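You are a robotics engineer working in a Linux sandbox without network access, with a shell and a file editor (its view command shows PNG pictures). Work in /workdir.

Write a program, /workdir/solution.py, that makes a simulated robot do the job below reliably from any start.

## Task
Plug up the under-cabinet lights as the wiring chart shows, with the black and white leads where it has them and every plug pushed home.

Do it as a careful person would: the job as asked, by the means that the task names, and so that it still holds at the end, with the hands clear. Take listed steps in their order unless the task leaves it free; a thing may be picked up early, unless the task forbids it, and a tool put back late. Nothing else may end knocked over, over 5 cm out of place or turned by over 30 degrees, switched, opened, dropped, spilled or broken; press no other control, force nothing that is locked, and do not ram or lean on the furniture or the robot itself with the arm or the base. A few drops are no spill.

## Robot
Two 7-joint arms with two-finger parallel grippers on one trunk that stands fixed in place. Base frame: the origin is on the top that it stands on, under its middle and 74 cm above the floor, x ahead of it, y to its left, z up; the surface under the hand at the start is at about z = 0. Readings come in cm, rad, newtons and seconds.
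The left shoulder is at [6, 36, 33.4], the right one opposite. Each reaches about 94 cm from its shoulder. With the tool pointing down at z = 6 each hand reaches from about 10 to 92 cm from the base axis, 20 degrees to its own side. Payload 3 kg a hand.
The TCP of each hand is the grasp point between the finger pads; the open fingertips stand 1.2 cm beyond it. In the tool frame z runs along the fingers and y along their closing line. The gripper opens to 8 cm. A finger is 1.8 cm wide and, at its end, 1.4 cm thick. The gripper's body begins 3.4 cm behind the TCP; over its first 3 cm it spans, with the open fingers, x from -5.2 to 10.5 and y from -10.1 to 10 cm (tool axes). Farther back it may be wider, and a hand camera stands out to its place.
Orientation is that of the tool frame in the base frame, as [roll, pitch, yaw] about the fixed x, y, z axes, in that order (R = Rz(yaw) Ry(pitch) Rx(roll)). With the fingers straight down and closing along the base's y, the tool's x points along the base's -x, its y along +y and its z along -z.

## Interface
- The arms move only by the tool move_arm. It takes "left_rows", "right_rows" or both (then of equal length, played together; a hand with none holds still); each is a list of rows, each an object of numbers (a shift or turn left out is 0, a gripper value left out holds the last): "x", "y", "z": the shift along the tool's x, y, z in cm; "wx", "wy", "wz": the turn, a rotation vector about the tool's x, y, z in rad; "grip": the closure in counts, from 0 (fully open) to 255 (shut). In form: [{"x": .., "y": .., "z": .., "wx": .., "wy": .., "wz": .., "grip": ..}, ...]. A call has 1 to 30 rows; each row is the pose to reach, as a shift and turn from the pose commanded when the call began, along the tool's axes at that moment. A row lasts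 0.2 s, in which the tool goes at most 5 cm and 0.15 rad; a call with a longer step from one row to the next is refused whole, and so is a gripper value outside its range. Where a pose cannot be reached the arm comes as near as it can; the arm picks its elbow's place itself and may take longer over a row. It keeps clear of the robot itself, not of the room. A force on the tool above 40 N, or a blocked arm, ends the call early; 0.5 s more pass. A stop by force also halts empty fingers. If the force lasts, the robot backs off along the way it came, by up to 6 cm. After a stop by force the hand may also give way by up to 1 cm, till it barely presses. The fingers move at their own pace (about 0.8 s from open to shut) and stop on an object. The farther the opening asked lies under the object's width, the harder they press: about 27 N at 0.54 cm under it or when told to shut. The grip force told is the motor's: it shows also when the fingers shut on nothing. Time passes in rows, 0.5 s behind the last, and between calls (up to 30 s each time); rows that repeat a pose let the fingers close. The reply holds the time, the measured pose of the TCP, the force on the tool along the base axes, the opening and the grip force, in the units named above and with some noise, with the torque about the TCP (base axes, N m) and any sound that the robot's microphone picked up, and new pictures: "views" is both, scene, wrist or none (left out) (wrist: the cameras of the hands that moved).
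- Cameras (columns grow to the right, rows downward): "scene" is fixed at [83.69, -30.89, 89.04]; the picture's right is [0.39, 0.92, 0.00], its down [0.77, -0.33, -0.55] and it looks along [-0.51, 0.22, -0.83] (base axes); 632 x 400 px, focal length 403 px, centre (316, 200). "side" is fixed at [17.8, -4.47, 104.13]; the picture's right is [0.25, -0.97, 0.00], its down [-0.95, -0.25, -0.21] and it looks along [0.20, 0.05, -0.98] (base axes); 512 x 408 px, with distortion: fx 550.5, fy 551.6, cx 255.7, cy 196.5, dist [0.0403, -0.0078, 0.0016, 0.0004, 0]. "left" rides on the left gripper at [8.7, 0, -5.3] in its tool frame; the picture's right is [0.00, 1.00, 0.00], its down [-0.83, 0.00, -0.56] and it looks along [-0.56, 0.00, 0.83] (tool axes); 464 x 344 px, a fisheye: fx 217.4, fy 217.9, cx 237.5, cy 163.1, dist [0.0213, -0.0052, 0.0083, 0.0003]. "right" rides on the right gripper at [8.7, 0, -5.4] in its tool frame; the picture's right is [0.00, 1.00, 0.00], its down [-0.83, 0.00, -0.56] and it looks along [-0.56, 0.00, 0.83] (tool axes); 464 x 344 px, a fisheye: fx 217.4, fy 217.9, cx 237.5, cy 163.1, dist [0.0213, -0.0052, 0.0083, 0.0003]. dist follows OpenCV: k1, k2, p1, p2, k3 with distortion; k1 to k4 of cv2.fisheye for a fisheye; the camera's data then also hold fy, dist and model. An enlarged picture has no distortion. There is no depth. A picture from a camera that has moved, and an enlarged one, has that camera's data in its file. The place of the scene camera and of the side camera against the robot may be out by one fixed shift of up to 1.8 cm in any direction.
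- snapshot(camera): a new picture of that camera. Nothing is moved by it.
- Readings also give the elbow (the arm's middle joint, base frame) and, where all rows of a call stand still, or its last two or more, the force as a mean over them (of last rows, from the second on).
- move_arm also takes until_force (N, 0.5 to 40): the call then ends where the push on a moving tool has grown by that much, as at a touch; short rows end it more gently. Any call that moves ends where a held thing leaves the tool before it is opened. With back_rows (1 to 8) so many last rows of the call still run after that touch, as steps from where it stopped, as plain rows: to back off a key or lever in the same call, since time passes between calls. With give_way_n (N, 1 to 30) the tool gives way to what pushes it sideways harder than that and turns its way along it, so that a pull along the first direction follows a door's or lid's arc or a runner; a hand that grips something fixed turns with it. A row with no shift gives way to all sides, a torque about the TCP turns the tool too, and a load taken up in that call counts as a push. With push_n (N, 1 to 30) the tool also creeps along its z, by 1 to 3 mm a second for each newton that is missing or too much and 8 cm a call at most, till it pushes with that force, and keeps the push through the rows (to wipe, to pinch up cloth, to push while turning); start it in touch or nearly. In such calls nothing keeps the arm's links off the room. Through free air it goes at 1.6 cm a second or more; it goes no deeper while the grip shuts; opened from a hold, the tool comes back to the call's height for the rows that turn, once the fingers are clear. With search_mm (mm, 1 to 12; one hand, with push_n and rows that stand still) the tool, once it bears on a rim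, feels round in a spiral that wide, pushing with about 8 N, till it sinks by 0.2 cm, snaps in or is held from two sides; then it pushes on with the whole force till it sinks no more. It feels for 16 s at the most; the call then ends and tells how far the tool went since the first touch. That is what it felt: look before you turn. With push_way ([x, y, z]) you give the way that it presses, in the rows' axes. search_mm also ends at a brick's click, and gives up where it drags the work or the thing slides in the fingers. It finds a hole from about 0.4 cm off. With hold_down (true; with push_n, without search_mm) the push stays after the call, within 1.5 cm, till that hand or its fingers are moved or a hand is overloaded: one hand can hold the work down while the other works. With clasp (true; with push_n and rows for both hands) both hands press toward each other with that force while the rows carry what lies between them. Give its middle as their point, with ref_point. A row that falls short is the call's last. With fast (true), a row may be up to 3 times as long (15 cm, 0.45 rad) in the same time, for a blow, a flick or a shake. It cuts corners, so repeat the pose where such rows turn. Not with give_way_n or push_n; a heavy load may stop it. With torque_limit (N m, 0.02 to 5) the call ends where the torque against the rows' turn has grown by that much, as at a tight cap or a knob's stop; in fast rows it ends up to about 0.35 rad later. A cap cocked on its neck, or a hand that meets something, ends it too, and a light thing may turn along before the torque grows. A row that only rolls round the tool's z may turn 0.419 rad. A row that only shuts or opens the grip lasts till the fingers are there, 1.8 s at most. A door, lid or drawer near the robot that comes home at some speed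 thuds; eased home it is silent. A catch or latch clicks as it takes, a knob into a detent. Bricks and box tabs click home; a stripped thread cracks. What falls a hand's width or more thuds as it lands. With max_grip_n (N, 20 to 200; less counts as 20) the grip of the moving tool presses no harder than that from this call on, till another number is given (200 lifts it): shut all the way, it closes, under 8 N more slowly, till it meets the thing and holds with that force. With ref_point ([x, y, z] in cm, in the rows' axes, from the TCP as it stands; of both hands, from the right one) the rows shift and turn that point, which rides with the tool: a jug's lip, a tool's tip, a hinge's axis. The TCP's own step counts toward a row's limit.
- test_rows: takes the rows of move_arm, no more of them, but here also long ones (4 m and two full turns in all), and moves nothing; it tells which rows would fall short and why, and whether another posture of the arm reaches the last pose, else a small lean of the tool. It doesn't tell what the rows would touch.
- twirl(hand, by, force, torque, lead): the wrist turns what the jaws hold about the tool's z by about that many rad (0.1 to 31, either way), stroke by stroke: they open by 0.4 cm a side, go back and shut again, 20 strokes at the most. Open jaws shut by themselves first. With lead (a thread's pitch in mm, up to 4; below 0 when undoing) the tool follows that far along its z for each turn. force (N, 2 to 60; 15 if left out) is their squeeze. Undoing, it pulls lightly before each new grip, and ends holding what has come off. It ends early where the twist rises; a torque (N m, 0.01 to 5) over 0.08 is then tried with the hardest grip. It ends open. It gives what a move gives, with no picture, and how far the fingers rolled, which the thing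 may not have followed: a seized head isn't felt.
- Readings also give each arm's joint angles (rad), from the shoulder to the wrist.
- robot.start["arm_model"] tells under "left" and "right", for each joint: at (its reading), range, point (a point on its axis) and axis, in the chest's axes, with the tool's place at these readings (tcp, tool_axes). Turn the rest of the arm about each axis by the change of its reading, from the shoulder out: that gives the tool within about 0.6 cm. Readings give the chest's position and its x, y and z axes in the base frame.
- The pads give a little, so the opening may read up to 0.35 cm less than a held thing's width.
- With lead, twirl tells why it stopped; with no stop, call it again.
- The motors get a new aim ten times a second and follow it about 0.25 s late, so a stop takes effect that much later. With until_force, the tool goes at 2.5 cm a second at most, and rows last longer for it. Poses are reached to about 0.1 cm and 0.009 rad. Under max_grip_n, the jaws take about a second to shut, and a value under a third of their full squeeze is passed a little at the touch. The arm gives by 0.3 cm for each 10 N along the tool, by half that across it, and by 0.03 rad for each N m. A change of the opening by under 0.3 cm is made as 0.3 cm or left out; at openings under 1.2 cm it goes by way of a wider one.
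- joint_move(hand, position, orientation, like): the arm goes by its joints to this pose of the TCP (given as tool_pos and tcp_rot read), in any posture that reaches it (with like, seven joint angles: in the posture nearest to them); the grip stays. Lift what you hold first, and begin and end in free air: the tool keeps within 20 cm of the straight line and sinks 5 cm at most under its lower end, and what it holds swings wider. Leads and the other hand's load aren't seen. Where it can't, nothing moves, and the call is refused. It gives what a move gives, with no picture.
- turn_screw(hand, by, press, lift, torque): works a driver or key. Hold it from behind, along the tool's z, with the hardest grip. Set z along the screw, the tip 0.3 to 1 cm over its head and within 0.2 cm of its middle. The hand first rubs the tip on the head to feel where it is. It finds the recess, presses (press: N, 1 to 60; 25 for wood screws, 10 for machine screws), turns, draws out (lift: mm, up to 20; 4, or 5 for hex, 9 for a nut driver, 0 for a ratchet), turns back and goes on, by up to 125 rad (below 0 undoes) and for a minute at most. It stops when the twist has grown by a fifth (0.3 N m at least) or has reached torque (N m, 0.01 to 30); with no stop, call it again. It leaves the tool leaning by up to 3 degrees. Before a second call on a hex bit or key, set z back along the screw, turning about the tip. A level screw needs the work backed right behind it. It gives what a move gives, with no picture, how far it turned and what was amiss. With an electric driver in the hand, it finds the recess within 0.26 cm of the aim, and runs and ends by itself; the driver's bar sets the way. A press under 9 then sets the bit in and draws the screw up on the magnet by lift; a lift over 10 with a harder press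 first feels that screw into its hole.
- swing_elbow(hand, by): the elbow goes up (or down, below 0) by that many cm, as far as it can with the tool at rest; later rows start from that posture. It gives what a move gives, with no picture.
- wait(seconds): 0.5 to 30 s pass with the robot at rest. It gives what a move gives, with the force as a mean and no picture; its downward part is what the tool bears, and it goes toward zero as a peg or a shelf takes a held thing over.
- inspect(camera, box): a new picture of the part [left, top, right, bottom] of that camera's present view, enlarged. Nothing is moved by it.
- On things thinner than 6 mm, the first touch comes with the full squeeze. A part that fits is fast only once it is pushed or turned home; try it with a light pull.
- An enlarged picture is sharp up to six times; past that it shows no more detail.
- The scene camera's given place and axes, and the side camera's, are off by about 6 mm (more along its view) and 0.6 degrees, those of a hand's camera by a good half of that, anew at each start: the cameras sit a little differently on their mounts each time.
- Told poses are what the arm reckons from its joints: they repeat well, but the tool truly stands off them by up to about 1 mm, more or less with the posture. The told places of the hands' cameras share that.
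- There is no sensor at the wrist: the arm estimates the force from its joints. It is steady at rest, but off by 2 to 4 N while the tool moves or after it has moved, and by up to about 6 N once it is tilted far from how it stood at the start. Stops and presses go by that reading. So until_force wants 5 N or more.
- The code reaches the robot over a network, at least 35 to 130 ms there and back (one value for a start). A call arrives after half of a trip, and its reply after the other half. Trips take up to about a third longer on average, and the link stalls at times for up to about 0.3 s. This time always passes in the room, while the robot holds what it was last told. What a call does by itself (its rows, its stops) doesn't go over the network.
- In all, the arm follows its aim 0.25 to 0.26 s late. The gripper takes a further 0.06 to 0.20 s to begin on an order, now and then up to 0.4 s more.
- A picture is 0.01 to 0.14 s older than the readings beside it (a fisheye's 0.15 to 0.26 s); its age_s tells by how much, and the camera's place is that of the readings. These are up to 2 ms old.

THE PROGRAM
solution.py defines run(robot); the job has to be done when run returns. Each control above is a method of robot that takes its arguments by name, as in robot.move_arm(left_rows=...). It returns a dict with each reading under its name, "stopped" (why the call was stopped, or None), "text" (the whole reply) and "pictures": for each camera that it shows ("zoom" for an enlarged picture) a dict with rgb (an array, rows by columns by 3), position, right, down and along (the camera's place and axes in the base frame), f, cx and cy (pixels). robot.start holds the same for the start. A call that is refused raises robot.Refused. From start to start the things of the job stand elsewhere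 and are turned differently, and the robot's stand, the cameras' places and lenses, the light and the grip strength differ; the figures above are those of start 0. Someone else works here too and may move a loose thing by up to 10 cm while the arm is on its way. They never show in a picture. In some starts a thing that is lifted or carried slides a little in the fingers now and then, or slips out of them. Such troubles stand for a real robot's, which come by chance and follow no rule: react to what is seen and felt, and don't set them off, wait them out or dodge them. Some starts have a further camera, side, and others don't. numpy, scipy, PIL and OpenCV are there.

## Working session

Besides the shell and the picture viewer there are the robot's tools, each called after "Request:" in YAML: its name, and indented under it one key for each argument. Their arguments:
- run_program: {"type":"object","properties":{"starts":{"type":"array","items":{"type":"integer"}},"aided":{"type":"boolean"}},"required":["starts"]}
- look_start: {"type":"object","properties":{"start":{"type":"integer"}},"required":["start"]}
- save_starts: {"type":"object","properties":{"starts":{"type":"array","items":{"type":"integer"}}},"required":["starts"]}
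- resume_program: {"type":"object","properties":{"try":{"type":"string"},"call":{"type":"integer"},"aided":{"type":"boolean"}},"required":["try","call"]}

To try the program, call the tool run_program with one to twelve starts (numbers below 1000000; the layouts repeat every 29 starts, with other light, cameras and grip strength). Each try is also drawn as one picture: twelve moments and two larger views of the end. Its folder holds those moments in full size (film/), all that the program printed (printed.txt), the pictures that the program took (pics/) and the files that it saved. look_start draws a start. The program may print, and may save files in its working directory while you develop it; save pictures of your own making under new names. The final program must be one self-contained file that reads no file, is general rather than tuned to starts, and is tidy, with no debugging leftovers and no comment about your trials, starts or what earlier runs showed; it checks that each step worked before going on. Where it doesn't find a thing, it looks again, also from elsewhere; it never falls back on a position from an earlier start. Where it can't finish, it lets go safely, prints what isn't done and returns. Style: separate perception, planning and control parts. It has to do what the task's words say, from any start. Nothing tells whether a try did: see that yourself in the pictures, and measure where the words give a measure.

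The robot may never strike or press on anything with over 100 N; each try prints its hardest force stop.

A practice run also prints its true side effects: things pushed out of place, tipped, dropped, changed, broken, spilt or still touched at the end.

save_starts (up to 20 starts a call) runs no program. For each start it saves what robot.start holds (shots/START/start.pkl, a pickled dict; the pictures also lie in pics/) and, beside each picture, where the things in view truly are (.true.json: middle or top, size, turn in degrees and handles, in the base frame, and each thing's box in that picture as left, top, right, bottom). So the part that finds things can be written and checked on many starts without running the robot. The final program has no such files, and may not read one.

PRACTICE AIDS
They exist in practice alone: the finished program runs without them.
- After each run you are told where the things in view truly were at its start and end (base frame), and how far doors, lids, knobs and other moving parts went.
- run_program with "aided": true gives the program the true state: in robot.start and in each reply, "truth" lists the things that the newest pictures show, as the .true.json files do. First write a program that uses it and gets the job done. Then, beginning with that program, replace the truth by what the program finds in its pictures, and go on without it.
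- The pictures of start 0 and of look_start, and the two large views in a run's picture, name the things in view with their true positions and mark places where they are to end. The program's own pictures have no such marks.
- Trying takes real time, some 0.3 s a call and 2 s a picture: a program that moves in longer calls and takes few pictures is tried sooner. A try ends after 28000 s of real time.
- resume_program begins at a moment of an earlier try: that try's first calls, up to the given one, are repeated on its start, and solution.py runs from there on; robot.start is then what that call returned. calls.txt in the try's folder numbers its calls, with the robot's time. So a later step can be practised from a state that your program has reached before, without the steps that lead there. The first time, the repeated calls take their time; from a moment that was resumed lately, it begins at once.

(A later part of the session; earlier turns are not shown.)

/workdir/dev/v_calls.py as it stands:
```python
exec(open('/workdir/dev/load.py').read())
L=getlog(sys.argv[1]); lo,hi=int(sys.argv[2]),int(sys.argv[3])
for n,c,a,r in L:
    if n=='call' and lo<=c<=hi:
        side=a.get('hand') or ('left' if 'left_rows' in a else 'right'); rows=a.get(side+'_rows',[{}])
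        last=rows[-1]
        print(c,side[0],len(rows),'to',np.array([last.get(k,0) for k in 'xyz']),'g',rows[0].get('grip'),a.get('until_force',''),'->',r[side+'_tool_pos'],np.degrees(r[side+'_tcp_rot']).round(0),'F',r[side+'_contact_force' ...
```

```bash
cd /workdir; cat src/p8_hand.py src/p9_job.py
```

```text
# ======================================================================================
# Control: one hand
# ======================================================================================

class Mishap(Exception):
    """A step didn't go as planned."""


def closure(gap):
    return int(round(255 * (1 - gap / FULL_GAP)))


def snapped(reply):
    return "snap" in str(reply.get("heard"))


class Hand:
    def __init__(self, robot, side):
        self.robot, self.side, self.taken_at = robot, side, None
        self.note(robot.start)
        self.first_joints = self.joints
        self.lens = robot.start["pictures"][side]
        axes = np.column_stack([self.lens[name] for name in ("right", "down", "along")])
        camera = Pose(np.array(self.lens["position"]), Rotation.from_matrix(axes).as_matrix())
        self.mount = self.pose.inverse().then(camera)
        self.shoulder = np.array(robot.start["arm_model"][side]["point"][0]) + robot.start["chest position"]

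    def note(self, reply):
        self.pose = Pose(np.array(reply[f"{self.side}_tool_pos"], float),
                         Rotation.from_euler("xyz", reply[f"{self.side}_tcp_rot"]).as_matrix())
        self.gap, self.joints = reply[f"{self.side}_finger_gap"], list(reply[f"{self.side}_joint angles"])
        return reply

    def play(self, rows, **options):
        try:
            return self.note(self.robot.move_arm(**{f"{self.side}_rows": rows}, **options))
        except self.robot.Refused as refusal:
            raise Mishap(f"a move was refused ({refusal})") from refusal

    def move(self, target, stride=4.0, gap=None, guard=None, settle=False):
        """Go straight to a pose. With a guard, stop at a push of so many newtons. Gives the reply."""
        for _ in range(4):
            poses = route(self.pose, target, self.shoulder, stride)
            rows = [dict(zip(("x", "y", "z", "wx", "wy", "wz"), self.pose.step_to(pose).tolist()))
                    for pose in (poses + 3 * settle * poses[-1:])[:30]]
            if gap is not None:
                rows[0]["grip"] = closure(gap)
            reply = self.play(rows, **({"until_force": guard} if guard else {}))
            if reply["stopped"] or len(poses) <= 30:
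                break
        return reply

    def reach(self, target, **options):
        """Like move, but the hand has to get there. It tries on for as long as it gains ground, as
        the force reading alone can stop it."""
        goal, last_miss = within_reach(target, self.shoulder).position, np.inf
        for _ in range(3):
            stopped = self.move(target, **options)["stopped"]
            miss = np.linalg.norm(self.pose.position - goal)
            if miss < (0.25 if stopped else 0.6):
                return
            if miss > last_miss - 0.3:
                break
            last_miss = miss
        raise Mishap(stopped or "the hand fell short")

    def rise_to(self, height, **options):
        if self.pose.position[2] < height - 0.3:
            self.move(self.pose.at_height(height), **options)

    def unwind(self):
        """Undo the twist of the upper arm against the shoulder that builds up on round trips."""
        if abs(self.joints[0] - self.joints[2]) > 1.0:
            with contextlib.suppress(self.robot.Refused):
                self.note(self.robot.joint_move(
                    hand=self.side, position=self.pose.position.tolist(), like=self.first_joints,
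                    orientation=Rotation.from_matrix(self.pose.axes).as_euler("xyz").tolist()))

    def grip(self, gap):
        self.play([{"grip": closure(gap)}, {}])

    def take(self, thing, gaps):
        """Shut the fingers on a thing that keeps them between these two gaps."""
        self.grip(0.0)
        self.taken_at = self.pose
        self.check_hold(thing, gaps)

    def check_hold(self, thing, gaps):
        if not gaps[0] < self.gap < gaps[1]:
            raise Mishap(f"the fingers don't hold the {thing}: they are {self.gap:.2f} cm apart")

    def push_home(self, way):
        """Push the held plug along a direction, feeling for the hole, and again if it binds on the
        way in. Tells whether it snapped home."""
        return any(snapped(self.play([{}, {}], push_n=force, search_mm=6.0, push_way=(way @ self.pose.axes).tolist()))
                   for force in (28.0, 30.0, 30.0))

    def release(self):
        self.grip(max(self.gap, 2.2))
        self.taken_at = None
        self.rise_to(self.pose.position[2] + 3.0, stride=1.0)
        self.rise_to(TRAVEL_HEIGHT)

    def aim_camera(self, eye, tilt, gap=FULL_GAP):
        """Put the camera at a place, looking ahead by this angle from straight down."""
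        slant = np.arccos(self.mount.axes[2, 2])
        axes = turned(0.0, slant - tilt) @ TOOL_DOWN
        self.reach(Pose(eye - axes @ self.mount.position, axes), gap=gap, settle=True)

    def look(self, points):
        """An enlarged picture that shows these points."""
        camera, lens = self.pose.then(self.mount), self.lens
        seen = camera.local(points)
        angle = np.arctan2(np.linalg.norm(seen[:, :2], axis=1), seen[:, 2])
        bent = angle * np.polyval([*lens["dist"][::-1], 1.0], angle ** 2)
        pixels = unit(seen[:, :2]) * bent[:, None] * [lens["f"], lens["fy"]] + [lens["cx"], lens["cy"]]
        size = np.array(lens["rgb"].shape[1::-1])
        low = np.clip(pixels.min(0), 0, size - 40)
        box = np.r_[low, np.clip(pixels.max(0), low + 40, size)].astype(int).tolist()
        zoom = self.robot.inspect(camera=self.side, box=box)["pictures"]["zoom"]
        return View(zoom["rgb"], camera, zoom["f"], np.array([zoom["cx"], zoom["cy"]]) - 0.5)

    def look_round(self, point, radius):
        camera = self.pose.then(self.mount)
        way = unit(point - camera.position)
        across = unit(np.cross(way, camera.axes[:, 0]))
        spokes = np.array([across, np.cross(way, across)])
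        return self.look(point + radius * np.vstack([spokes, -spokes]))


# ======================================================================================
# Control: the job
# ======================================================================================

class Job:
    def __init__(self, robot):
        self.hands = {side: Hand(robot, side) for side in ("left", "right")}
        self.shoulders = {side: hand.shoulder for side, hand in self.hands.items()}
        self.hand, self.rail, self.wiring = None, None, []
        self.seated, self.leads, self.failed = {}, [], []

    def park(self, hand):
        hand.rise_to(TRAVEL_HEIGHT + 5.0)
        hand.reach(Pose(np.array([36.0, 52.0 * np.sign(hand.shoulder[1]), 38.0]), TOOL_DOWN))

    def use(self, side):
        """Work with this hand from now on, the other one being out of the way."""
        if self.hand not in (None, self.hands[side]):
            self.park(self.hand)
        self.hand = self.hands[side]
        return self.hand

    # ----- Getting to know the place -----

    def prepare(self):
        for hand in self.hands.values():
            hand.rise_to(38.0)
        for hand in self.hands.values():
            self.park(hand)
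        for side in self.hands:
            self.calibrate(self.use(side))
        self.rail = self.look_for_rail()
        self.wiring = self.look_for_chart(self.hand)

    def calibrate(self, hand):
        for eye in FINGER_VIEWPOINTS:
            hand.aim_camera(np.array(eye) * [1, np.sign(hand.shoulder[1]), 1], 0.1, gap=2.0)
            hand.grip(2.0)
            mount = find_mount(hand.look_round(hand.pose.apply([0.0, 0.0, 0.2]), 2.9).placed(hand.mount), hand.gap)
            if mount:
                hand.mount = mount
                return
        raise Mishap(f"the {hand.side} camera doesn't show the fingers")

    def look_for_rail(self):
        for eye in RAIL_VIEWPOINTS:
            holes = []
            for side, hand in self.hands.items():
                mirror = np.array([1, np.sign(hand.shoulder[1]), 1])
                self.use(side).aim_camera(eye * mirror, 0.73)
                holes += [find_holes(hand.look_round([eye[0] + 26.0, y, SOCKET_Z] * mirror, 15.0)) for y in (13.0, 37.0)]
            rail = find_rail(np.vstack(holes))
            if rail:
                return rail
        raise Mishap("the rail with the sockets wasn't found")

    def look_for_chart(self, hand):
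        outline = corners(CHART_WIRES[:, 0] + [-2.0, 2.0], (-3.0, CHART_WIRES[1, 1] + 1.0), [0.0])
        for eye in map(np.array, CHART_VIEWPOINTS):
            ahead = np.array([66.0, 1.5 * eye[1], 16.0])
            hand.aim_camera(eye, np.arctan2(ahead[0] - eye[0], eye[2] - ahead[2]) + 0.12)
            wide = hand.look_round(ahead, 28.0)
            for sheet in itertools.islice(find_sheets(wide, CHART_LEANS[0]), 3):
                wiring = read_chart(hand.look(sheet.apply(outline)))
                if wiring:
                    return wiring
        raise Mishap("the wiring chart couldn't be read")

    def survey(self, eye):
        """Look at the whole table from one place, and find the leads."""
        self.hand.aim_camera(np.array(eye), np.arctan2(35.5 - eye[0], eye[2]))
        views = [self.hand.look([[11.0, y, 0.0], [53.0, y, 0.0], [32.0, y - 21.0, 0.0], [32.0, y + 21.0, 0.0]])
                 for y in (-40.0, 0.0, 40.0)]
        self.hand.unwind()
        table = TableMap(views, np.array([8.0, -64.0]), np.array([54.0, 64.0]), 0.1)
        self.leads = [lead for colour in sorted({wire.colour for wire in self.wiring})
                      for lead in find_leads(table, [wire for wire in self.wiring if wire.colour == colour],
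                                             self.rail, self.seated, self.leads)]
        return Scene(table, self.rail, self.leads)

    # ----- Handling plugs -----

    def locate(self, hand, plug, tool):
        """Look at a plug from close above, with the hand turned like this pose. Gives its pose or None."""
        yaw = Pose(tool.position, tool.axes @ TOOL_DOWN).yaw
        hand.reach(Pose(plug.pose.position, turned(yaw) @ TOOL_DOWN).at_height(TRAVEL_HEIGHT), gap=2.3, settle=True)
        return find_resting_plug(hand.look_round(plug.pose.position, 3.8), plug)

    def grasp_plug(self, hand, grasp, expected, found):
        """Take a plug that was expected at one pose and found at another. Gives its pose in the tool frame."""
        tool = found.then(expected.inverse()).then(grasp.tool)
        hand.reach(tool.at_height(TRAVEL_HEIGHT - 2.0), gap=grasp.gap, settle=True)
        hand.reach(tool, stride=0.5, guard=6.0, settle=True)
        hand.take("plug", PLUG_GAPS)
        held = hand.pose.inverse().then(found)
        return Pose(held.position * [1, 0, 1], TOOL_DOWN @ turned(0.0, np.arcsin(held.axes[2, 0])))

    def grasp_cord(self, hand, grasp, shift):
        tool = grasp.tool.shifted(shift * [1, 1, 0])
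        hand.reach(tool.at_height(TRAVEL_HEIGHT), gap=grasp.gap, settle=True)
        hand.reach(tool.shifted(0.8 * UP), stride=0.5, guard=6.0, settle=True)
        hand.move(tool, stride=0.1, guard=5.0, settle=True)
        if hand.pose.position[2] > tool.position[2] + 0.5:
            raise Mishap("the hand met something above the cord")
        hand.take("cord", CORD_GAPS)

    def drag(self, hand, step):
        """Draw a plug aside. One that was missed from close by before is drawn by its cord unseen."""
        expected, found = step.plug.pose, self.locate(hand, step.plug, step.grasp.tool)
        if found is None and not (step.grasp.along and any(old.plug.distance(expected) < 1.5 for old in self.failed)):
            raise Mishap("the plug isn't where it lay")
        if step.grasp.along:
            self.grasp_cord(hand, step.grasp, (found or expected).position - expected.position)
        else:
            self.grasp_plug(hand, step.grasp, expected, found)
        hand.reach(hand.pose.shifted(DRAG_HEIGHT * UP))
        hand.reach(step.aside.at_height(hand.pose.position[2]), stride=0.5, guard=7.0)
        hand.move(hand.pose.shifted(-0.8 * DRAG_HEIGHT * UP), guard=6.0)
        hand.release()

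    def fetch(self, hand, step, scene):
        """Pick a plug up, from under a cord if need be, and push it home."""
        found = self.locate(hand, step.plug, step.grasp.tool)
        if found is None:
            raise Mishap("the plug isn't where it lay")
        held = self.grasp_plug(hand, step.grasp, step.plug.pose, found)
        if scene.pinned(step.plug):
            hand.reach(hand.pose.shifted(0.3 * UP - 3.0 * heading(found.yaw)), stride=0.5, guard=8.0)
        hand.reach(hand.pose.at_height(CARRY_HEIGHT), stride=0.5, guard=8.0)
        seat = self.insert(hand, step.socket, held, scene.fixed)
        step.plug.pose, step.plug.socket, step.plug.doubt = seat, step.socket, 0.0
        self.seated[step.socket] = step.plug

    def insert(self, hand, socket, held, tops):
        """Bring the held plug to a socket, watching both on the way, and push it home. Gives its seat."""
        axes, mouth = self.rail.pose.axes, self.rail.mouth(socket)
        roll, rays = plan_roll(self.rail.seat(socket), held, tops), []

        def tool(out, above=0.0):
            """The tool's pose with the pin's tip so far out of the socket and above it."""
            middle = mouth + axes @ [-out - PIN_LENGTH - PLUG_HALF, 0.0, above]
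            return Pose(middle, axes @ rotation([roll, 0.0, 0.0])).then(held.inverse())

        for out, above in ((8.0, 2.8), (1.8, 0.0)):
            hand.reach(tool(out, above), stride=0.5, guard=8.0, settle=True)
            hand.check_hold("plug", PLUG_GAPS)
            view = hand.look_round(hand.pose.apply(held.position), 2.8)
            held = find_held_plug(view.placed(hand.mount), held, hand.gap) or held
            rays += filter(None, [find_socket(view, mouth, axes)])
            mouth = meeting_point(rays, self.rail.mouth(socket), [0.35, 0.5, 0.15])
        hand.reach(tool(0.6), stride=0.5, guard=6.0, settle=True)
        if not (snapped(hand.move(tool(-0.5), stride=0.15, guard=6.0)) or hand.push_home(axes[:, 0])):
            raise Mishap("the plug didn't snap home")
        hand.release()
        return Pose(mouth - PLUG_HALF * axes[:, 0], axes)

    def let_go(self, hand):
        """Put whatever the hand holds back where it was taken, and come clear."""
        if hand.taken_at and hand.gap > CORD_GAPS[0]:
            if hand.pose.position[2] > hand.taken_at.position[2] + 2 * DRAG_HEIGHT:
                room = min(-6.0 - self.rail.pose.local(hand.pose.position)[0], 0.0)
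                hand.move(hand.pose.shifted(room * self.rail.pose.axes[:, 0]), stride=0.5)
                hand.move(hand.taken_at.at_height(CARRY_HEIGHT), stride=0.5, guard=8.0)
            hand.move(hand.pose.at_height(hand.taken_at.position[2] + 0.1), stride=0.5, guard=6.0)
        hand.release()

    # ----- Checking -----

    def check_socket(self, socket):
        """Look at a socket and note whether a plug is home in it. One that stands out is pushed in."""
        colour = next(wire.colour for wire in self.wiring if socket in wire.sockets)
        plug = self.seated.pop(socket, None) or Plug(colour, self.rail.seat(socket), socket)
        side = min(self.hands, key=lambda side: np.linalg.norm(self.shoulders[side] - plug.pose.position))
        hand, axes = self.use(side), plug.pose.axes
        for yaw in (0.0, 0.4, -0.4):
            found = self.locate(hand, plug, Pose(plug.pose.position, axes @ turned(yaw) @ TOOL_DOWN))
            if found is None:
                continue
            if plug.pose.local(found.position)[0] > -0.35:
                self.seated[socket] = plug
                return
            foot = plug.pose.shifted(-PLUG_SIDE * UP)
            self.grasp_plug(hand, Grasp(side, tool_on(foot, 0.4, 0.47, 0.0, 0.0), 2.3), plug.pose, found)
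            hand.push_home(axes[:, 0])
            hand.release()

    def check_sockets(self, sockets):
        for socket in sorted(sockets):
            try:
                self.check_socket(socket)
            except Mishap as mishap:
                print(f"{SOCKETS[socket]} couldn't be checked: {mishap}")
                self.hand.release()

    # ----- The whole -----

    def attempt(self, step, scene):
        hand = self.use(step.grasp.side)
        try:
            if step.aside:
                self.drag(hand, step)
            else:
                self.fetch(hand, step, scene)
        except Mishap as mishap:
            print(f"The plug for {SOCKETS[step.socket]} needs another try: {mishap}")
            self.failed.append(step)
            at_socket = hand.taken_at and self.rail.pose.local(hand.pose.position)[0] > -3.5
            self.let_go(hand)
            self.check_sockets([step.socket] if at_socket else [])

    def choose(self, eye, last):
        """Look at the table and plan. Gives the scene and the next step, which may be None."""
        scene = self.survey(eye)
        if last and last.aside and any(plug.distance(last.plug.pose) < 1.0 for plug in scene.mates):
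            self.failed.append(last)
        pairs = assign_sockets(scene.leads, self.wiring, self.rail, self.seated)
        return scene, next_step(scene, pairs, self.shoulders, self.failed)

    def work(self):
        """Do one step after each look at the table. When none is left, check every socket, and if
        one is empty, look again from elsewhere."""
        idle, step = 0, None
        for _ in range(MOST_STEPS):
            last, step = step, None
            if len(self.seated) < len(SOCKETS):
                scene, step = self.choose(TABLE_VIEWPOINTS[idle % len(TABLE_VIEWPOINTS)], last)
            if step:
                self.attempt(step, scene)
                continue
            if last or not idle:
                self.check_sockets(range(len(SOCKETS)))
            idle += 1
            if len(self.seated) == len(SOCKETS) or idle > 2 * len(TABLE_VIEWPOINTS):
                return

    def finish(self):
        for hand in self.hands.values():
            try:
                if hand.taken_at:
                    self.let_go(hand)
                self.park(hand)
            except Mishap as mishap:
                print(f"The {hand.side} hand didn't get to its rest: {mishap}")
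        missing = [name for socket, name in enumerate(SOCKETS) if socket not in self.seated]
        print("Not plugged: " + ", ".join(missing) if missing else "Every plug is home.")


def run(robot):
    job = Job(robot)
    try:
        job.prepare()
        job.work()
    except (Mishap, robot.Refused) as trouble:
        print(f"Stopped: {trouble}")
    finally:
        job.finish()
```

```bash
cd /workdir; J=1 python3 dev/v_calls.py 019_start70 230 262; cat src/p1_base.py; cat src/p7_plan.py
```

```text
230 l 2 to [0 0 0] g None  -> [46.88, 20.1, 4.28] [179.   1. 179.] F [-2.3, 1.3, -0.2] gap 1.22 t 462.1 J [ 0.   0.4  0.3  2.6 -0.4  0.3  0.7] stopped in row 2 (left hand): it sank an snap
231 l 2 to [0 0 0] g 185  -> [46.87, 20.1, 4.28] [179.   1. 179.] F [-1.2, 1.7, 0.1] gap 2.21 t 463.3 J [ 0.   0.4  0.3  2.6 -0.4  0.2  0.7]  
232 l 4 to [-0.06  0.04 -3.  ] g None  -> [46.83, 20.12, 7.21] [179.   1. 179.] F [-0.1, 1.7, -0.5] gap 2.21 t 464.6 J [-0.   0.3  0.3  2.6 -0.3  0.3  0.6]  
233 l 1 to [-0.07  0.05 -3.79] g None  -> [46.86, 20.12, 11.07] [179.   1. 179.] F [0.6, 1.7, 1.7] gap 2.21 t 465.4 J [-0.1  0.1  0.4  2.6 -0.2  0.4  0.5]  
234 l 16 to [ 11.66 -19.91 -43.12] g 0  -> [34.07, 0.04, 53.79] [ 180.  -29. -180.] F [-0.2, 1.3, -1.3] gap 8.0 t 469.1 J [ 0.1 -0.1  0.6  1.6  0.4  2.   0.8]  
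238 l 22 to [-21.42  41.42  37.2 ] g 182  -> [35.24, 41.48, 10.95] [-179.    2.   47.] F [0.1, 1.3, -0.5] gap 2.27 t 478.7 J [ 0.1 -0.2 -0.4  3.  -0.2  0.4 -2.4]  
240 l 5 to [-3.8  -0.09  0.07] g 204  -> [32.54, 38.76, 10.98] [-177.   10.   48.] F [1.1, 2.2, -2.0] gap 1.57 t 480.7 J [ 0.2 -0.3 -0.4  3.  -0.1  0.5 -2.4]  
241 l 21 to [1.59 0.48 8.64] g None 6.0 -> [32.57, 38.8, 2.19] [-180.    7.   47.] F [-1.8, 2.3, -0.4] gap 1.57 t 485.5 J [ 0.2  0.2 -0.1  2.9  1.   0.1 -3.2]  
242 l 12 to [0.08 0.04 0.8 ] g None 5.0 -> [32.6, 38.71, 1.36] [-180.    7.   47.] F [-0.5, 4.1, 0.8] gap 1.57 t 488.4 J [ 0.2  0.3 -0.   2.9  1.2  0.1 -3.4]  
243 l 2 to [0 0 0] g 255  -> [32.6, 38.71, 1.36] [-180.    7.   47.] F [-0.7, 4.0, 0.8] gap 0.22 t 489.6 J [ 0.2  0.3 -0.   2.9  1.2  0.1 -3.4]  
244 l 1 to [-0.06 -0.   -0.5 ] g None  -> [32.58, 38.71, 1.81] [-180.    7.   47.] F [-0.9, 3.8, 0.5] gap 0.22 t 490.3 J [ 0.2  0.3 -0.1  2.9  1.1  0.1 -3.3]  
245 l 11 to [-2.38  4.41  0.29] g None 7.0 -> [34.2, 33.99, 1.88] [-180.    7.   -3.] F [0.1, 2.8, -0.5] gap 0.22 t 493.1 J [ 0.3  0.2 -0.1  2.9  0.5  0.1 -3.4]  
246 l 1 to [0.05 0.   0.4 ] g None 6.0 -> [34.17, 33.97, 1.45] [-180.    7.   -3.] F [0.7, 2.1, -0.7] gap 0.22 t 493.8 J [ 0.3  0.3 -0.1  2.9  0.5  0.1 -3.5]  
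247 l 2 to [0 0 0] g 185  -> [34.18, 33.96, 1.45] [-180.    7.   -3.] F [0.7, 2.1, -0.6] gap 2.24 t 494.9 J [ 0.3  0.3 -0.1  2.9  0.5  0.1 -3.5]  
248 l 4 to [-0.35 -0.02 -2.98] g None  -> [34.17, 33.98, 4.5] [-180.    7.   -3.] F [-0.1, 0.7, 0.2] gap 2.24 t 496.3 J [ 0.5  0.1 -0.3  3.   0.3  0.2 -3.3]  
249 l 2 to [-0.75 -0.04 -6.46] g None  -> [34.16, 33.99, 10.93] [-180.    7.   -3.] F [-0.3, 0.8, -1.1] gap 2.24 t 497.2 J [ 0.5 -0.2 -0.5  3.  -0.3  0.5 -2.9]  
250 l 27 to [ -3.54  33.61 -42.91] g 0  -> [33.94, 8.43, 43.35] [ 167.  -23. -132.] F [0.4, 1.6, 1.1] gap 8.0 t 501.5 J [ 2.6 -1.7 -0.9  2.1 -0.8  2.1 -3.6]  
251 l 9 to [ 9.73 -3.82 -8.28] g 0  -> [33.85, 8.26, 43.68] [ 167.  -23. -133.] F [0.0, 1.5, 0.7] gap 8.0 t 502.3 J [ 2.6 -1.7 -0.9  2.1 -0.8  2.1 -3.6]  
252 l 9 to [ 9.4  -3.87 -8.06] g 0  -> [33.79, 8.12, 43.95] [ 167.  -23. -133.] F [0.1, 2.3, -0.1] gap 8.0 t 503.0 J [ 2.6 -1.7 -0.8  2.1 -0.8  2.1 -3.6]  
253 l 12 to [-33.09  29.5   -0.75] g None  -> [33.78, 8.31, 43.95] [ 167.  -23. -133.] F [-0.3, 1.7, -0.2] gap 8.0 t 503.8 J [ 2.6 -1.7 -0.8  2.1 -0.8  2.1 -3.6]  
254 l 12 to [-33.02  29.3   -0.77] g None  -> [33.68, 8.64, 44.05] [ 167.  -22. -133.] F [-0.9, 2.3, -0.2] gap 8.0 t 504.5 J [ 2.6 -1.7 -0.8  2.1 -0.8  2.1 -3.6]  
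255 l 11 to [-32.98  28.88  -0.27] g None  -> [33.64, 8.93, 44.03] [ 167.  -22. -134.] F [-0.8, 2.1, 0.3] gap 8.0 t 505.2 J [ 2.6 -1.7 -0.8  2.1 -0.8  2.1 -3.6]  
256 r 1 to [0.06 0.01 0.05] g None  -> [36.13, -51.96, 38.04] [-180.   -0.  180.] F [-0.3, -0.8, -0.3] gap 7.97 t 506.0 J [-0.3 -0.7 -0.2  2.6 -0.1  1.3 -0.4]  
"""Plug up the under-cabinet lights as the wiring chart shows.

Lengths are in cm, angles in rad, forces in N; places are in the base frame unless a name says
otherwise. The file has three parts: perception (pictures to facts), planning (facts to the
next step) and control (steps to calls of the robot).
"""
import contextlib
import itertools
from dataclasses import dataclass

import cv2
import numpy as np
from scipy import ndimage
from scipy.optimize import linear_sum_assignment
from scipy.spatial import cKDTree
from scipy.spatial.transform import Rotation

# ======================================================================================
# The hardware
# ======================================================================================

# The sockets from the supply's end of the rail on, and how far along the rail they sit.
SOCKETS = ("SUPPLY OUT", "DIMMER IN", "DIMMER OUT", "PUCK 1", "SPLITTER IN", "SPLITTER A",
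           "SPLITTER B", "SPLITTER C", "PUCK 2", "LIGHT BAR IN", "LIGHT BAR LINK", "PUCK 3")
SOCKET_ALONG = np.array([0.0, 8.5, 13.5, 21.5, 29.8, 34.6, 39.4, 44.2, 52.5, 61.0, 69.0, 77.5])
SOCKET_Z = 3.5
SOCKET_RADIUS = 0.3
BOARD_TOP = 1.5
DEVICE_TOP = 5.25
KNOB_TOP = 6.4

# The chart draws the sockets in the same order. In units in which its row of pucks has this length,
# the wires lie between these corners, counted from the first puck. It leans at one of these angles.
PUCK_ROW = 21.0
CHART_WIRES = np.array([[-9.0, 5.2], [22.0, 14.0]])
CHART_LEANS = np.radians([62.0, 70.0, 54.0, 78.0, 46.0])

# A plug: half the length and half the width of its body, its pin and its strain relief.
PLUG_HALF = 1.4
PLUG_SIDE = 0.65
PLUG_CHAMFER = 0.2
ON_EDGE = np.pi / 4
PIN_LENGTH = 1.0
PIN_RADIUS = 0.25
RELIEF_LENGTH = 1.0
RELIEF_RADII = (0.42, 0.27)
CORD_RADIUS = 0.18
CORD_LENGTH = 37.5
STUB_LENGTH = 8.0
WORST_LEAD = 45.0

# The gripper, in its tool frame.
FINGER_TIP = 1.2
FINGER_HALF_WIDTH = 0.9
FINGER_THICKNESS = 1.4
FULL_GAP = 8.0
PLUG_GAPS = (1.0, 1.65)
CORD_GAPS = (0.1, 0.55)

# The arm: where its wrist lies from the TCP, and how near to the shoulder and how far from it.
WRIST_BACK = 21.0
WRIST_ASIDE = 8.8
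WRIST_RANGE = (21.5, 66.0)

# Heights taken for narrow and for broad things that lie about, and heights to move at.
LOW_THING = 3.0
TALL_THING = 8.0
DRAG_HEIGHT = 0.5
CARRY_HEIGHT = 7.0
TRAVEL_HEIGHT = 11.0

# Places for the hand's camera, each tried when the one before didn't show what was looked for.
FINGER_VIEWPOINTS = ((24.0, 22.0, 30.0), (20.0, 16.0, 34.0), (28.0, 30.0, 34.0))
RAIL_VIEWPOINTS = ((22.0, 22.0, 30.0), (14.0, 22.0, 36.0), (30.0, 22.0, 34.0))
CHART_VIEWPOINTS = ((28.0, 0.0, 42.0), (30.0, 15.0, 48.0), (30.0, -15.0, 48.0), (18.0, 0.0, 52.0))
TABLE_VIEWPOINTS = ((29.0, 0.0, 62.0), (25.0, 10.0, 62.0), (32.0, -10.0, 62.0))
MOST_STEPS = 45

UP = np.array([0.0, 0.0, 1.0])
TOOL_DOWN = np.diag([-1.0, 1.0, -1.0])


def rotation(vector):
    return Rotation.from_rotvec(vector).as_matrix()


def heading(yaw):
    return np.array([np.cos(yaw), np.sin(yaw), 0.0])


def bearing(way):
    return np.arctan2(way[1], way[0])


def wrap(angle):
    return (angle + np.pi) % (2 * np.pi) - np.pi


def unit(vectors):
    return vectors / np.maximum(np.linalg.norm(vectors, axis=-1, keepdims=True), 1e-9)


def turned(yaw, pitch=0.0):
    """Axes whose x points to this yaw and dips by this pitch."""
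    return rotation([0.0, 0.0, yaw]) @ rotation([0.0, pitch, 0.0])


@dataclass
class Pose:
    position: np.ndarray
    axes: np.ndarray

    @property
    def yaw(self):
        return bearing(self.axes[:, 0])

    def apply(self, points):
        return np.asarray(points) @ self.axes.T + self.position

    def local(self, points):
        return (np.asarray(points) - self.position) @ self.axes

    def then(self, inner):
        return Pose(self.apply(inner.position), self.axes @ inner.axes)

    def inverse(self):
        return Pose(-self.position @ self.axes, self.axes.T)

    def shifted(self, shift):
        return Pose(self.position + shift, self.axes)

    def at_height(self, height):
        return self.shifted((height - self.position[2]) * UP)

    def stepped(self, change):
        """This pose after a shift and a turn, six numbers in its own axes."""
        return self.then(Pose(np.asarray(change[:3], float), rotation(change[3:])))

    def step_to(self, other):
        way = self.inverse().then(other)
        return np.r_[way.position, Rotation.from_matrix(way.axes).as_rotvec()]


# ======================================================================================
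# Planning: the arm's reach
# ======================================================================================

def wrist_distance(tool, shoulder):
    x, y, z = tool.local(shoulder)
    return np.hypot(z + WRIST_BACK, np.hypot(x, y) - WRIST_ASIDE)


def reachable(tool, shoulder):
    twist = Pose(tool.position, tool.axes @ TOOL_DOWN).yaw - bearing(tool.position - shoulder)
    return WRIST_RANGE[0] + 0.5 < wrist_distance(tool, shoulder) < WRIST_RANGE[1] and abs(twist) < 2.5


def within_reach(tool, shoulder):
    """A pose of the tool, leaned and, if that isn't enough, moved away from a shoulder too near."""
    outward = unit((tool.position - shoulder) * [1.0, 1.0, 0.0])
    for _ in range(80):
        if wrist_distance(tool, shoulder) >= WRIST_RANGE[0]:
            break
        if -tool.axes[:, 2] @ outward < 0.38:
            tool = Pose(tool.position, rotation(0.02 * np.cross(UP, outward)) @ tool.axes)
        else:
            tool = tool.shifted(0.3 * outward)
    return tool


def route(start, target, shoulder, stride):
    """Poses along the straight way to a target, kept within reach and each one row from the last."""
    def between(first, last):
        change = first.step_to(last)
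        count = int(max(np.linalg.norm(change[:3]) / stride, np.linalg.norm(change[3:]) / 0.13)) + 1
        return [first.stepped(change * index / count) for index in range(1, count + 1)]

    stops = [start] + [within_reach(pose, shoulder) for pose in between(start, target)]
    return [pose for first, last in zip(stops, stops[1:]) for pose in between(first, last)]


# ======================================================================================
# Planning: what is in the way
# ======================================================================================

def hand_boxes(gap):
    """The hand with a margin, as boxes in the tool frame: least x, most x, half width, bottom."""
    fingers = gap / 2 + FINGER_THICKNESS
    return np.array([[-1.1, 1.1, fingers + 0.2, FINGER_TIP], [-1.3, 1.3, fingers + 1.3, -0.6],
                     [-2.3, 2.3, 10.4, -3.1], [-5.7, -2.6, 2.5, -4.1], [6.5, 11.0, 1.8, -4.4]])


def near(points, place, radius):
    return points[np.sum((points[:, :2] - place[:2]) ** 2, 1) < radius ** 2]


def clash(tool, gap, tops):
    """How deep the worst of these points lies in the hand, or in its way as it comes down."""
    x, y, z = tool.local(near(tops, tool.position, 13.0)).T[:, :, None]
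    least, most, half, bottom = hand_boxes(gap).T
    return np.max(np.minimum(np.minimum(x - least, most - x), np.minimum(half - np.abs(y), bottom - z)), initial=0.0)


def ease(share):
    share = np.clip(share, 0.0, 1.0)
    return share * share * (3 - 2 * share)


class Scene:
    """The tops of everything on the table, as clouds of points."""

    def __init__(self, table, rail, leads):
        self.rail, self.leads, self.eye = rail, leads, table.view.camera.position
        self.mates = {plug: mate for lead in leads for plug, mate in (lead.plugs, lead.plugs[::-1])}
        self.cords = {}
        for lead in leads:
            cord = self.raised_cord(lead)
            self.cords.update(zip(lead.plugs, (cord, cord[::-1])))
        along = np.arange(-SOCKET_ALONG[-1] - 5.0, 5.5, 0.5)
        profile = [(-0.8, BOARD_TOP), *((x, DEVICE_TOP) for x in np.arange(-0.2, 3.0, 0.5)),
                   *((x, KNOB_TOP) for x in np.arange(3.3, 8.0, 0.5))]
        self.fixed = np.vstack([rail.pose.apply(corners([x], along, [top - SOCKET_Z])) for x, top in profile]
                               + [self.clutter(table)])

    def raised_cord(self, lead):
        """A cord's middle line: it rises to its plugs, and over other plugs that it crosses."""
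        run = 0.5 * np.arange(len(lead.cord))
        heights = [CORD_RADIUS + (plug.pose.position[2] - CORD_RADIUS) * ease(1 - way / span)
                   for plug, way in zip(lead.plugs, (run, run[::-1]))
                   for span in [5.0 if plug.socket is None else 15.0]]
        for plug in self.mates:
            within = np.all(np.abs(plug.pose.local(lead.cord)[:, :2]) < [PLUG_HALF + 0.8, PLUG_SIDE - 0.1], axis=1)
            if within.any() and plug.socket is None and plug not in lead.plugs:
                apart = np.abs(run[:, None] - run[within]).min(1)
                heights.append(CORD_RADIUS + 2 * PLUG_SIDE * ease(1 - apart / 7.0))
        share = (np.max(heights, 0) - CORD_RADIUS) / (self.eye[2] - CORD_RADIUS)
        return lead.cord + share[:, None] * (self.eye - lead.cord)

    def clutter(self, table):
        """Things that are no leads. A broad one is taken to be tall, a narrow one to be low."""
        leads = np.zeros(table.thing.shape, np.uint8)
        for plug, cord in self.cords.items():
            body = plug.pose.apply([[-PLUG_HALF, 0.0, 0.0], [PLUG_HALF + 0.3, 0.0, 0.0]])
            for line, width in ((cord, 1.0), (body, 2.6)):
                cv2.polylines(leads, [np.int32(np.round(table.view.project(line)))], False, 1, int(width / table.cell))
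        strange = cv2.morphologyEx(np.uint8(table.thing > 0.6) & (1 - leads), cv2.MORPH_OPEN, disc(0.7 / table.cell))
        broad = cv2.morphologyEx(np.uint8(table.bulky), cv2.MORPH_OPEN, disc(5.5 / table.cell))
        broad = cv2.dilate(broad, disc(2.5 / table.cell)) & (strange | table.bulky)
        tops = []
        for mask, height in ((strange, LOW_THING), (broad, TALL_THING)):
            feet = table.view.on_plane(np.argwhere(mask[::3, ::3])[:, ::-1] * 3, 0 * UP)
            standing = (table.at(mask, feet + 0.5 * height * UP, 1.0) > 0.5) & ~self.rail.covers(feet)
            tops.append(feet[standing] + height * UP)
        return np.vstack(tops)

    def tops(self, plug, free=4.0):
        """All but this plug and so many cm of its cord."""
        lid = corners(np.linspace(-PLUG_HALF, PLUG_HALF, 8), (-PLUG_SIDE, 0, PLUG_SIDE), [PLUG_SIDE])
        cords = [self.cords[lead.plugs[0]] for lead in self.leads if plug not in lead.plugs]
        return np.vstack([self.fixed, *(other.pose.apply(lid) for other in self.mates if other is not plug),
                          np.vstack([*cords, self.cords[plug][int(2 * free):]]) + CORD_RADIUS * UP])

    def pinned(self, plug):
        """Whether another cord lies across a plug's front."""
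        return any(np.all(np.abs(plug.pose.local(cord)[:, :2] - [2.0, 0.0]) < [1.1, 0.8], axis=1).any()
                   for other, cord in self.cords.items() if other not in (plug, self.mates[plug]))

    def buried(self, plug, socket):
        """About how many loose plugs the cord would come to lie over, were this plug in its socket."""
        seat, cord = self.rail.seat(socket), self.cords[plug]
        share = np.linspace(0.0, 1.0, 12)[:, None]
        start, bend, end = seat.position, seat.apply([-9.0, 0.0, 0.0]), cord[len(cord) // 2]
        lane = ((1 - share) ** 2 * start + 2 * share * (1 - share) * bend + share ** 2 * end)[:9, :2]
        return sum(ease(2 - np.linalg.norm(lane - other.pose.position[:2], axis=1).min() / 2.5)
                   for other in self.mates if other is not plug and other.socket is None)


# ======================================================================================
# Planning: where to take hold, and which plug goes next
# ======================================================================================

@dataclass
class Grasp:
    """Which hand takes hold, where, and how far open it comes; how far the tool is pitched for it,
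    how far the hand would reach into other things, and a cost that sums these up. A hold on a cord
    lies `along` it from the plug, and may be turned against it by `skew`."""
    side: str
    tool: Pose
    gap: float
    pitch: float = 0.0
    clash: float = 0.0
    cost: float = 0.0
    along: float = 0.0
    skew: float = 0.0


@dataclass
class Step:
    """Take a plug and bring it to its socket; or take it, by its body or its cord, and draw the
    hand to `aside`, where the plug is easier to take."""
    plug: Plug
    socket: int
    grasp: Grasp
    cost: float
    aside: Pose = None


def tool_on(foot, back, clear, roll, pitch):
    """The tool over a thing that rests at this pose: `back` behind its origin, with the middle of
    the fingers' ends `clear` above it or as low as their corners allow."""
    axes = foot.axes @ rotation([roll, 0.0, 0.0]) @ rotation([0.0, pitch, 0.0])
    height = max(clear, 0.08 + FINGER_HALF_WIDTH * abs(pitch) + 2.5 * abs(roll))
    return Pose(foot.apply([-back, 0.0, height + 0.4]) + (FINGER_TIP - 0.4) * axes[:, 2], axes @ TOOL_DOWN)


def least_pitch(foot, shoulder):
    """The least pitch at which the arm reaches a thing that rests at this pose, or None."""
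    return next((pitch for pitch in (0.0, 0.12, -0.12, 0.22, -0.22, 0.35, -0.35, 0.45, -0.45)
                 if reachable(tool_on(foot, 0.4, 0.4, 0.0, pitch), shoulder)), None)


def plan_grasp(pose, tops, side, shoulder):
    """The best hold on a plug that lies at this pose, or None. Fingers that stay high pass over
    flat cords, and a roll of the hand lifts one end of the palm."""
    foot = Pose(pose.position - PLUG_SIDE * UP, turned(pose.yaw))
    pitch, tops, best = least_pitch(foot, shoulder), near(tops, pose.position, 14.0), None
    if pitch is None:
        return None
    stances = [(0.25, 0.0), *((0.47, roll) for roll in (0.0, 0.09, -0.09, 0.16, -0.16))]
    for (clear, roll), gap, back in itertools.product(stances, (2.3, 1.9), (0.2, 0.55, -0.2)):
        cost = abs(back - 0.2) + 0.5 * (clear - 0.25) + 4 * abs(roll) + 0.3 * (2.3 - gap) + 2 * abs(pitch)
        if best is None or cost < best.cost:
            tool = tool_on(foot, back, clear, roll, pitch)
            depth = clash(tool, gap, tops)
            if best is None or cost + 10 * depth < best.cost:
                best = Grasp(side, tool, gap, pitch, depth, cost + 10 * depth)
    return best


def plan_fetch(pose, seat, tops, shoulders):
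    """The best hold by which a hand can bring a plug from this pose to a seat, or None."""
    grasps = []
    for side, shoulder in shoulders.items():
        grasp = plan_grasp(pose, tops, side, shoulder)
        if grasp and abs(grasp.pitch) < 0.3 and reachable(seat.then(pose.inverse()).then(grasp.tool), shoulder):
            grasp.cost += 0.01 * (np.linalg.norm((pose.position + seat.position) / 2 - shoulder) - 50.0)
            grasps.append(grasp)
    return min(grasps, key=lambda grasp: grasp.cost, default=None)


def plan_roll(seat, held, tops):
    """The roll about the pin at which the hand is clearest of things while it pushes a plug home."""
    def cost(roll):
        tools = [seat.stepped([x, 0.0, 0.0, roll, 0.0, 0.0]).then(held.inverse()) for x in (-2.2, -1.0)]
        return max(clash(tool, 2.0, tops) for tool in tools) + abs(roll)

    return min((0.0, 0.08, -0.08, 0.16, -0.16), key=cost)


def assign_sockets(leads, wiring, rail, taken):
    """Each loose plug with its socket, so that the plugs travel least in all."""
    def travel(plugs, sockets):
        return sum(np.sum((plug.pose.position - rail.mouth(socket)) ** 2) for plug, socket in zip(plugs, sockets))

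    pairs = []
    for lead in leads:
        for plug, mate in (lead.plugs, lead.plugs[::-1]):
            pairs += [(plug, sum(wire.sockets) - mate.socket) for wire in wiring
                      if plug.socket is None and mate.socket in wire.sockets]
    for colour in ("black", "white"):
        free = [lead for lead in leads if lead.colour == colour and all(plug.socket is None for plug in lead.plugs)]
        wires = [wire for wire in wiring if wire.colour == colour and not set(wire.sockets) & set(taken)]
        ways = [[min(wire.sockets, wire.sockets[::-1], key=lambda sockets: travel(lead.plugs, sockets))
                 for wire in wires] for lead in free]
        costs = np.reshape([[travel(lead.plugs, way) for way in row] for lead, row in zip(free, ways)],
                           (len(free), len(wires)))
        for row, column in zip(*linear_sum_assignment(costs)):
            pairs += zip(free[row].plugs, ways[row][column])
    return [(plug, socket) for plug, socket in pairs if socket not in taken]


def failures(grasp, failed):
    """The cost of taking hold where holds have failed before."""
    return 3.0 * sum(np.linalg.norm(grasp.tool.position - step.grasp.tool.position) < 1.5 for step in failed)


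def cord_grasps(scene, plug, side, shoulder):
    """Holds on the part of a plug's cord that lies on the table or just above it."""
    cord = scene.cords[plug]
    for index in np.nonzero(cord[4:min(44, len(cord) - 2):2, 2] < 1.4)[0] * 2 + 4:
        tops = near(scene.tops(plug, index / 2 + 3.5), cord[index], 14.0)
        for flip, skew in itertools.product((0.0, np.pi), (0.0, 0.45, -0.45, 0.8, -0.8)):
            foot = Pose(cord[index] * [1, 1, 0], turned(bearing(cord[index - 2] - cord[index + 2]) + flip + skew))
            pitch, gap = least_pitch(foot, shoulder), 1.6 + 2 * FINGER_HALF_WIDTH * np.tan(abs(skew))
            if pitch is not None:
                tool = tool_on(foot, 0.0, 0.0, 0.0, pitch)
                depth = clash(tool, gap, tops)
                cost = 10 * depth + 2 * abs(pitch) + 2 * skew ** 2 + 0.04 * index + 2 * max(cord[index, 2] - 0.8, 0.0)
                yield Grasp(side, tool, gap, pitch, depth, cost, index / 2, skew)


def drag_grasps(scene, plug, shoulders, failed):
    """The best few holds to move a plug by, no two of them alike."""
    grasps = []
    for side, shoulder in shoulders.items():
        ways = [plug.pose.stepped([0.0, 0.0, 0.0, 0.0, 0.0, flip]) for flip in (0.0, np.pi)]
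        grasps += filter(None, (plan_grasp(pose, scene.tops(plug), side, shoulder) for pose in ways))
        grasps += cord_grasps(scene, plug, side, shoulder)
    for grasp in grasps:
        grasp.cost += failures(grasp, failed) + 0.01 * (np.linalg.norm(grasp.tool.position - shoulders[grasp.side]) - 45)
    kinds = {}
    for grasp in sorted(grasps, key=lambda grasp: grasp.cost):
        kinds.setdefault((grasp.side, np.ceil(grasp.along / 4)), grasp)
    return list(kinds.values())[:5]


def dragged(pose, grasp, end):
    """Where a plug may come to lie when the hand that holds it goes to `end`: it follows rigidly
    or, on its cord, a little less far, or it trails behind."""
    start = Pose(grasp.tool.position, turned(-grasp.skew) @ grasp.tool.axes)
    rigid = end.then(start.inverse()).then(pose)
    if not grasp.along:
        return [rigid]
    place, tether = pose.position[:2], np.linalg.norm((pose.position - start.position)[:2])
    for hand in np.linspace(start.position[:2], end.position[:2], 10):
        way = unit(place - hand)
        place = hand + way * min(tether, np.linalg.norm(place - hand))
    return [rigid.shifted(unit(start.position - end.position)), Pose(np.r_[place, PLUG_SIDE], turned(bearing(way)))]


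def plan_drag(scene, plug, socket, shoulders, failed):
    """The best way to draw a plug to where it can be fetched from, or None."""
    seat, mate, tops, best = scene.rail.seat(socket), scene.mates[plug], scene.tops(plug, CORD_LENGTH - 6.0), None
    for grasp in drag_grasps(scene, plug, shoulders, failed):
        tool, askew = grasp.tool, wrap(plug.pose.yaw + grasp.skew - seat.yaw)
        pull = bearing(tool.position - plug.pose.position) if grasp.along else seat.yaw
        veers = np.linspace(-1.4, 1.4, 9) if grasp.along else np.linspace(-np.pi, np.pi, 10, endpoint=False)
        for reach, veer, turn in itertools.product((5.0, 8.0, 11.0, 14.0), veers, (0.0, -np.clip(askew, -1.2, 1.2))):
            aside = Pose(tool.position + reach * heading(pull + veer), turned(turn) @ tool.axes)
            cost = 0.5 + grasp.cost + 0.04 * reach + 0.1 * abs(veer) + 0.3 * abs(askew + turn)
            taut = np.linalg.norm(aside.position - scene.cords[plug][-1]) > CORD_LENGTH - grasp.along - 4.0
            if (taut and mate.socket is not None) or (best and cost > best.cost):
                continue
            way = route(tool.shifted(DRAG_HEIGHT * UP), aside.shifted(DRAG_HEIGHT * UP), shoulders[grasp.side], 2.0)
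            cost += max(20 * clash(pose, 0.6, scene.fixed) + clash(pose, 0.6, tops) for pose in way)
            cost += np.linalg.norm((way[-1].position - aside.position)[:2])
            for lying in dragged(plug.pose, grasp, aside):
                if best is None or cost < best.cost:
                    fetch = plan_fetch(lying, seat, tops, shoulders)
                    cost += 0.4 * min(fetch.cost if fetch else 10.0, 10.0)
            if best is None or cost < best.cost:
                best = Step(plug, socket, grasp, cost, aside)
    return best


def next_step(scene, pairs, shoulders, failed):
    """What to do next, or None. Best is a plug that is easy to take and whose cord will bury no
    other; a plug that is hard to take is drawn free. `failed` are the steps that went wrong."""
    steps, hard = [], []
    for plug, socket in pairs:
        grasp = plan_fetch(plug.pose, scene.rail.seat(socket), scene.tops(plug), shoulders)
        trouble = failures(grasp, failed) + 3 * (grasp.clash > 0.25) if grasp else np.inf
        if trouble > 0:
            hard.append((plug, socket))
        if grasp:
            travel = np.linalg.norm(plug.pose.position - scene.rail.mouth(socket))
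            cost = (0.5 * grasp.cost + 3 * grasp.clash + trouble + 2 * scene.buried(plug, socket) + 0.02 * travel
                    + 0.5 * scene.pinned(plug) - 0.7 * (scene.mates[plug].socket is not None)
                    + 0.5 * sum(step.socket == socket for step in failed))
            steps.append(Step(plug, socket, grasp, cost))
    if not any(step.cost < 1.0 for step in steps):
        steps += filter(None, (plan_drag(scene, plug, socket, shoulders, failed) for plug, socket in hard))
    return min((step for step in steps if step.cost < 16.0), key=lambda step: step.cost, default=None)
```

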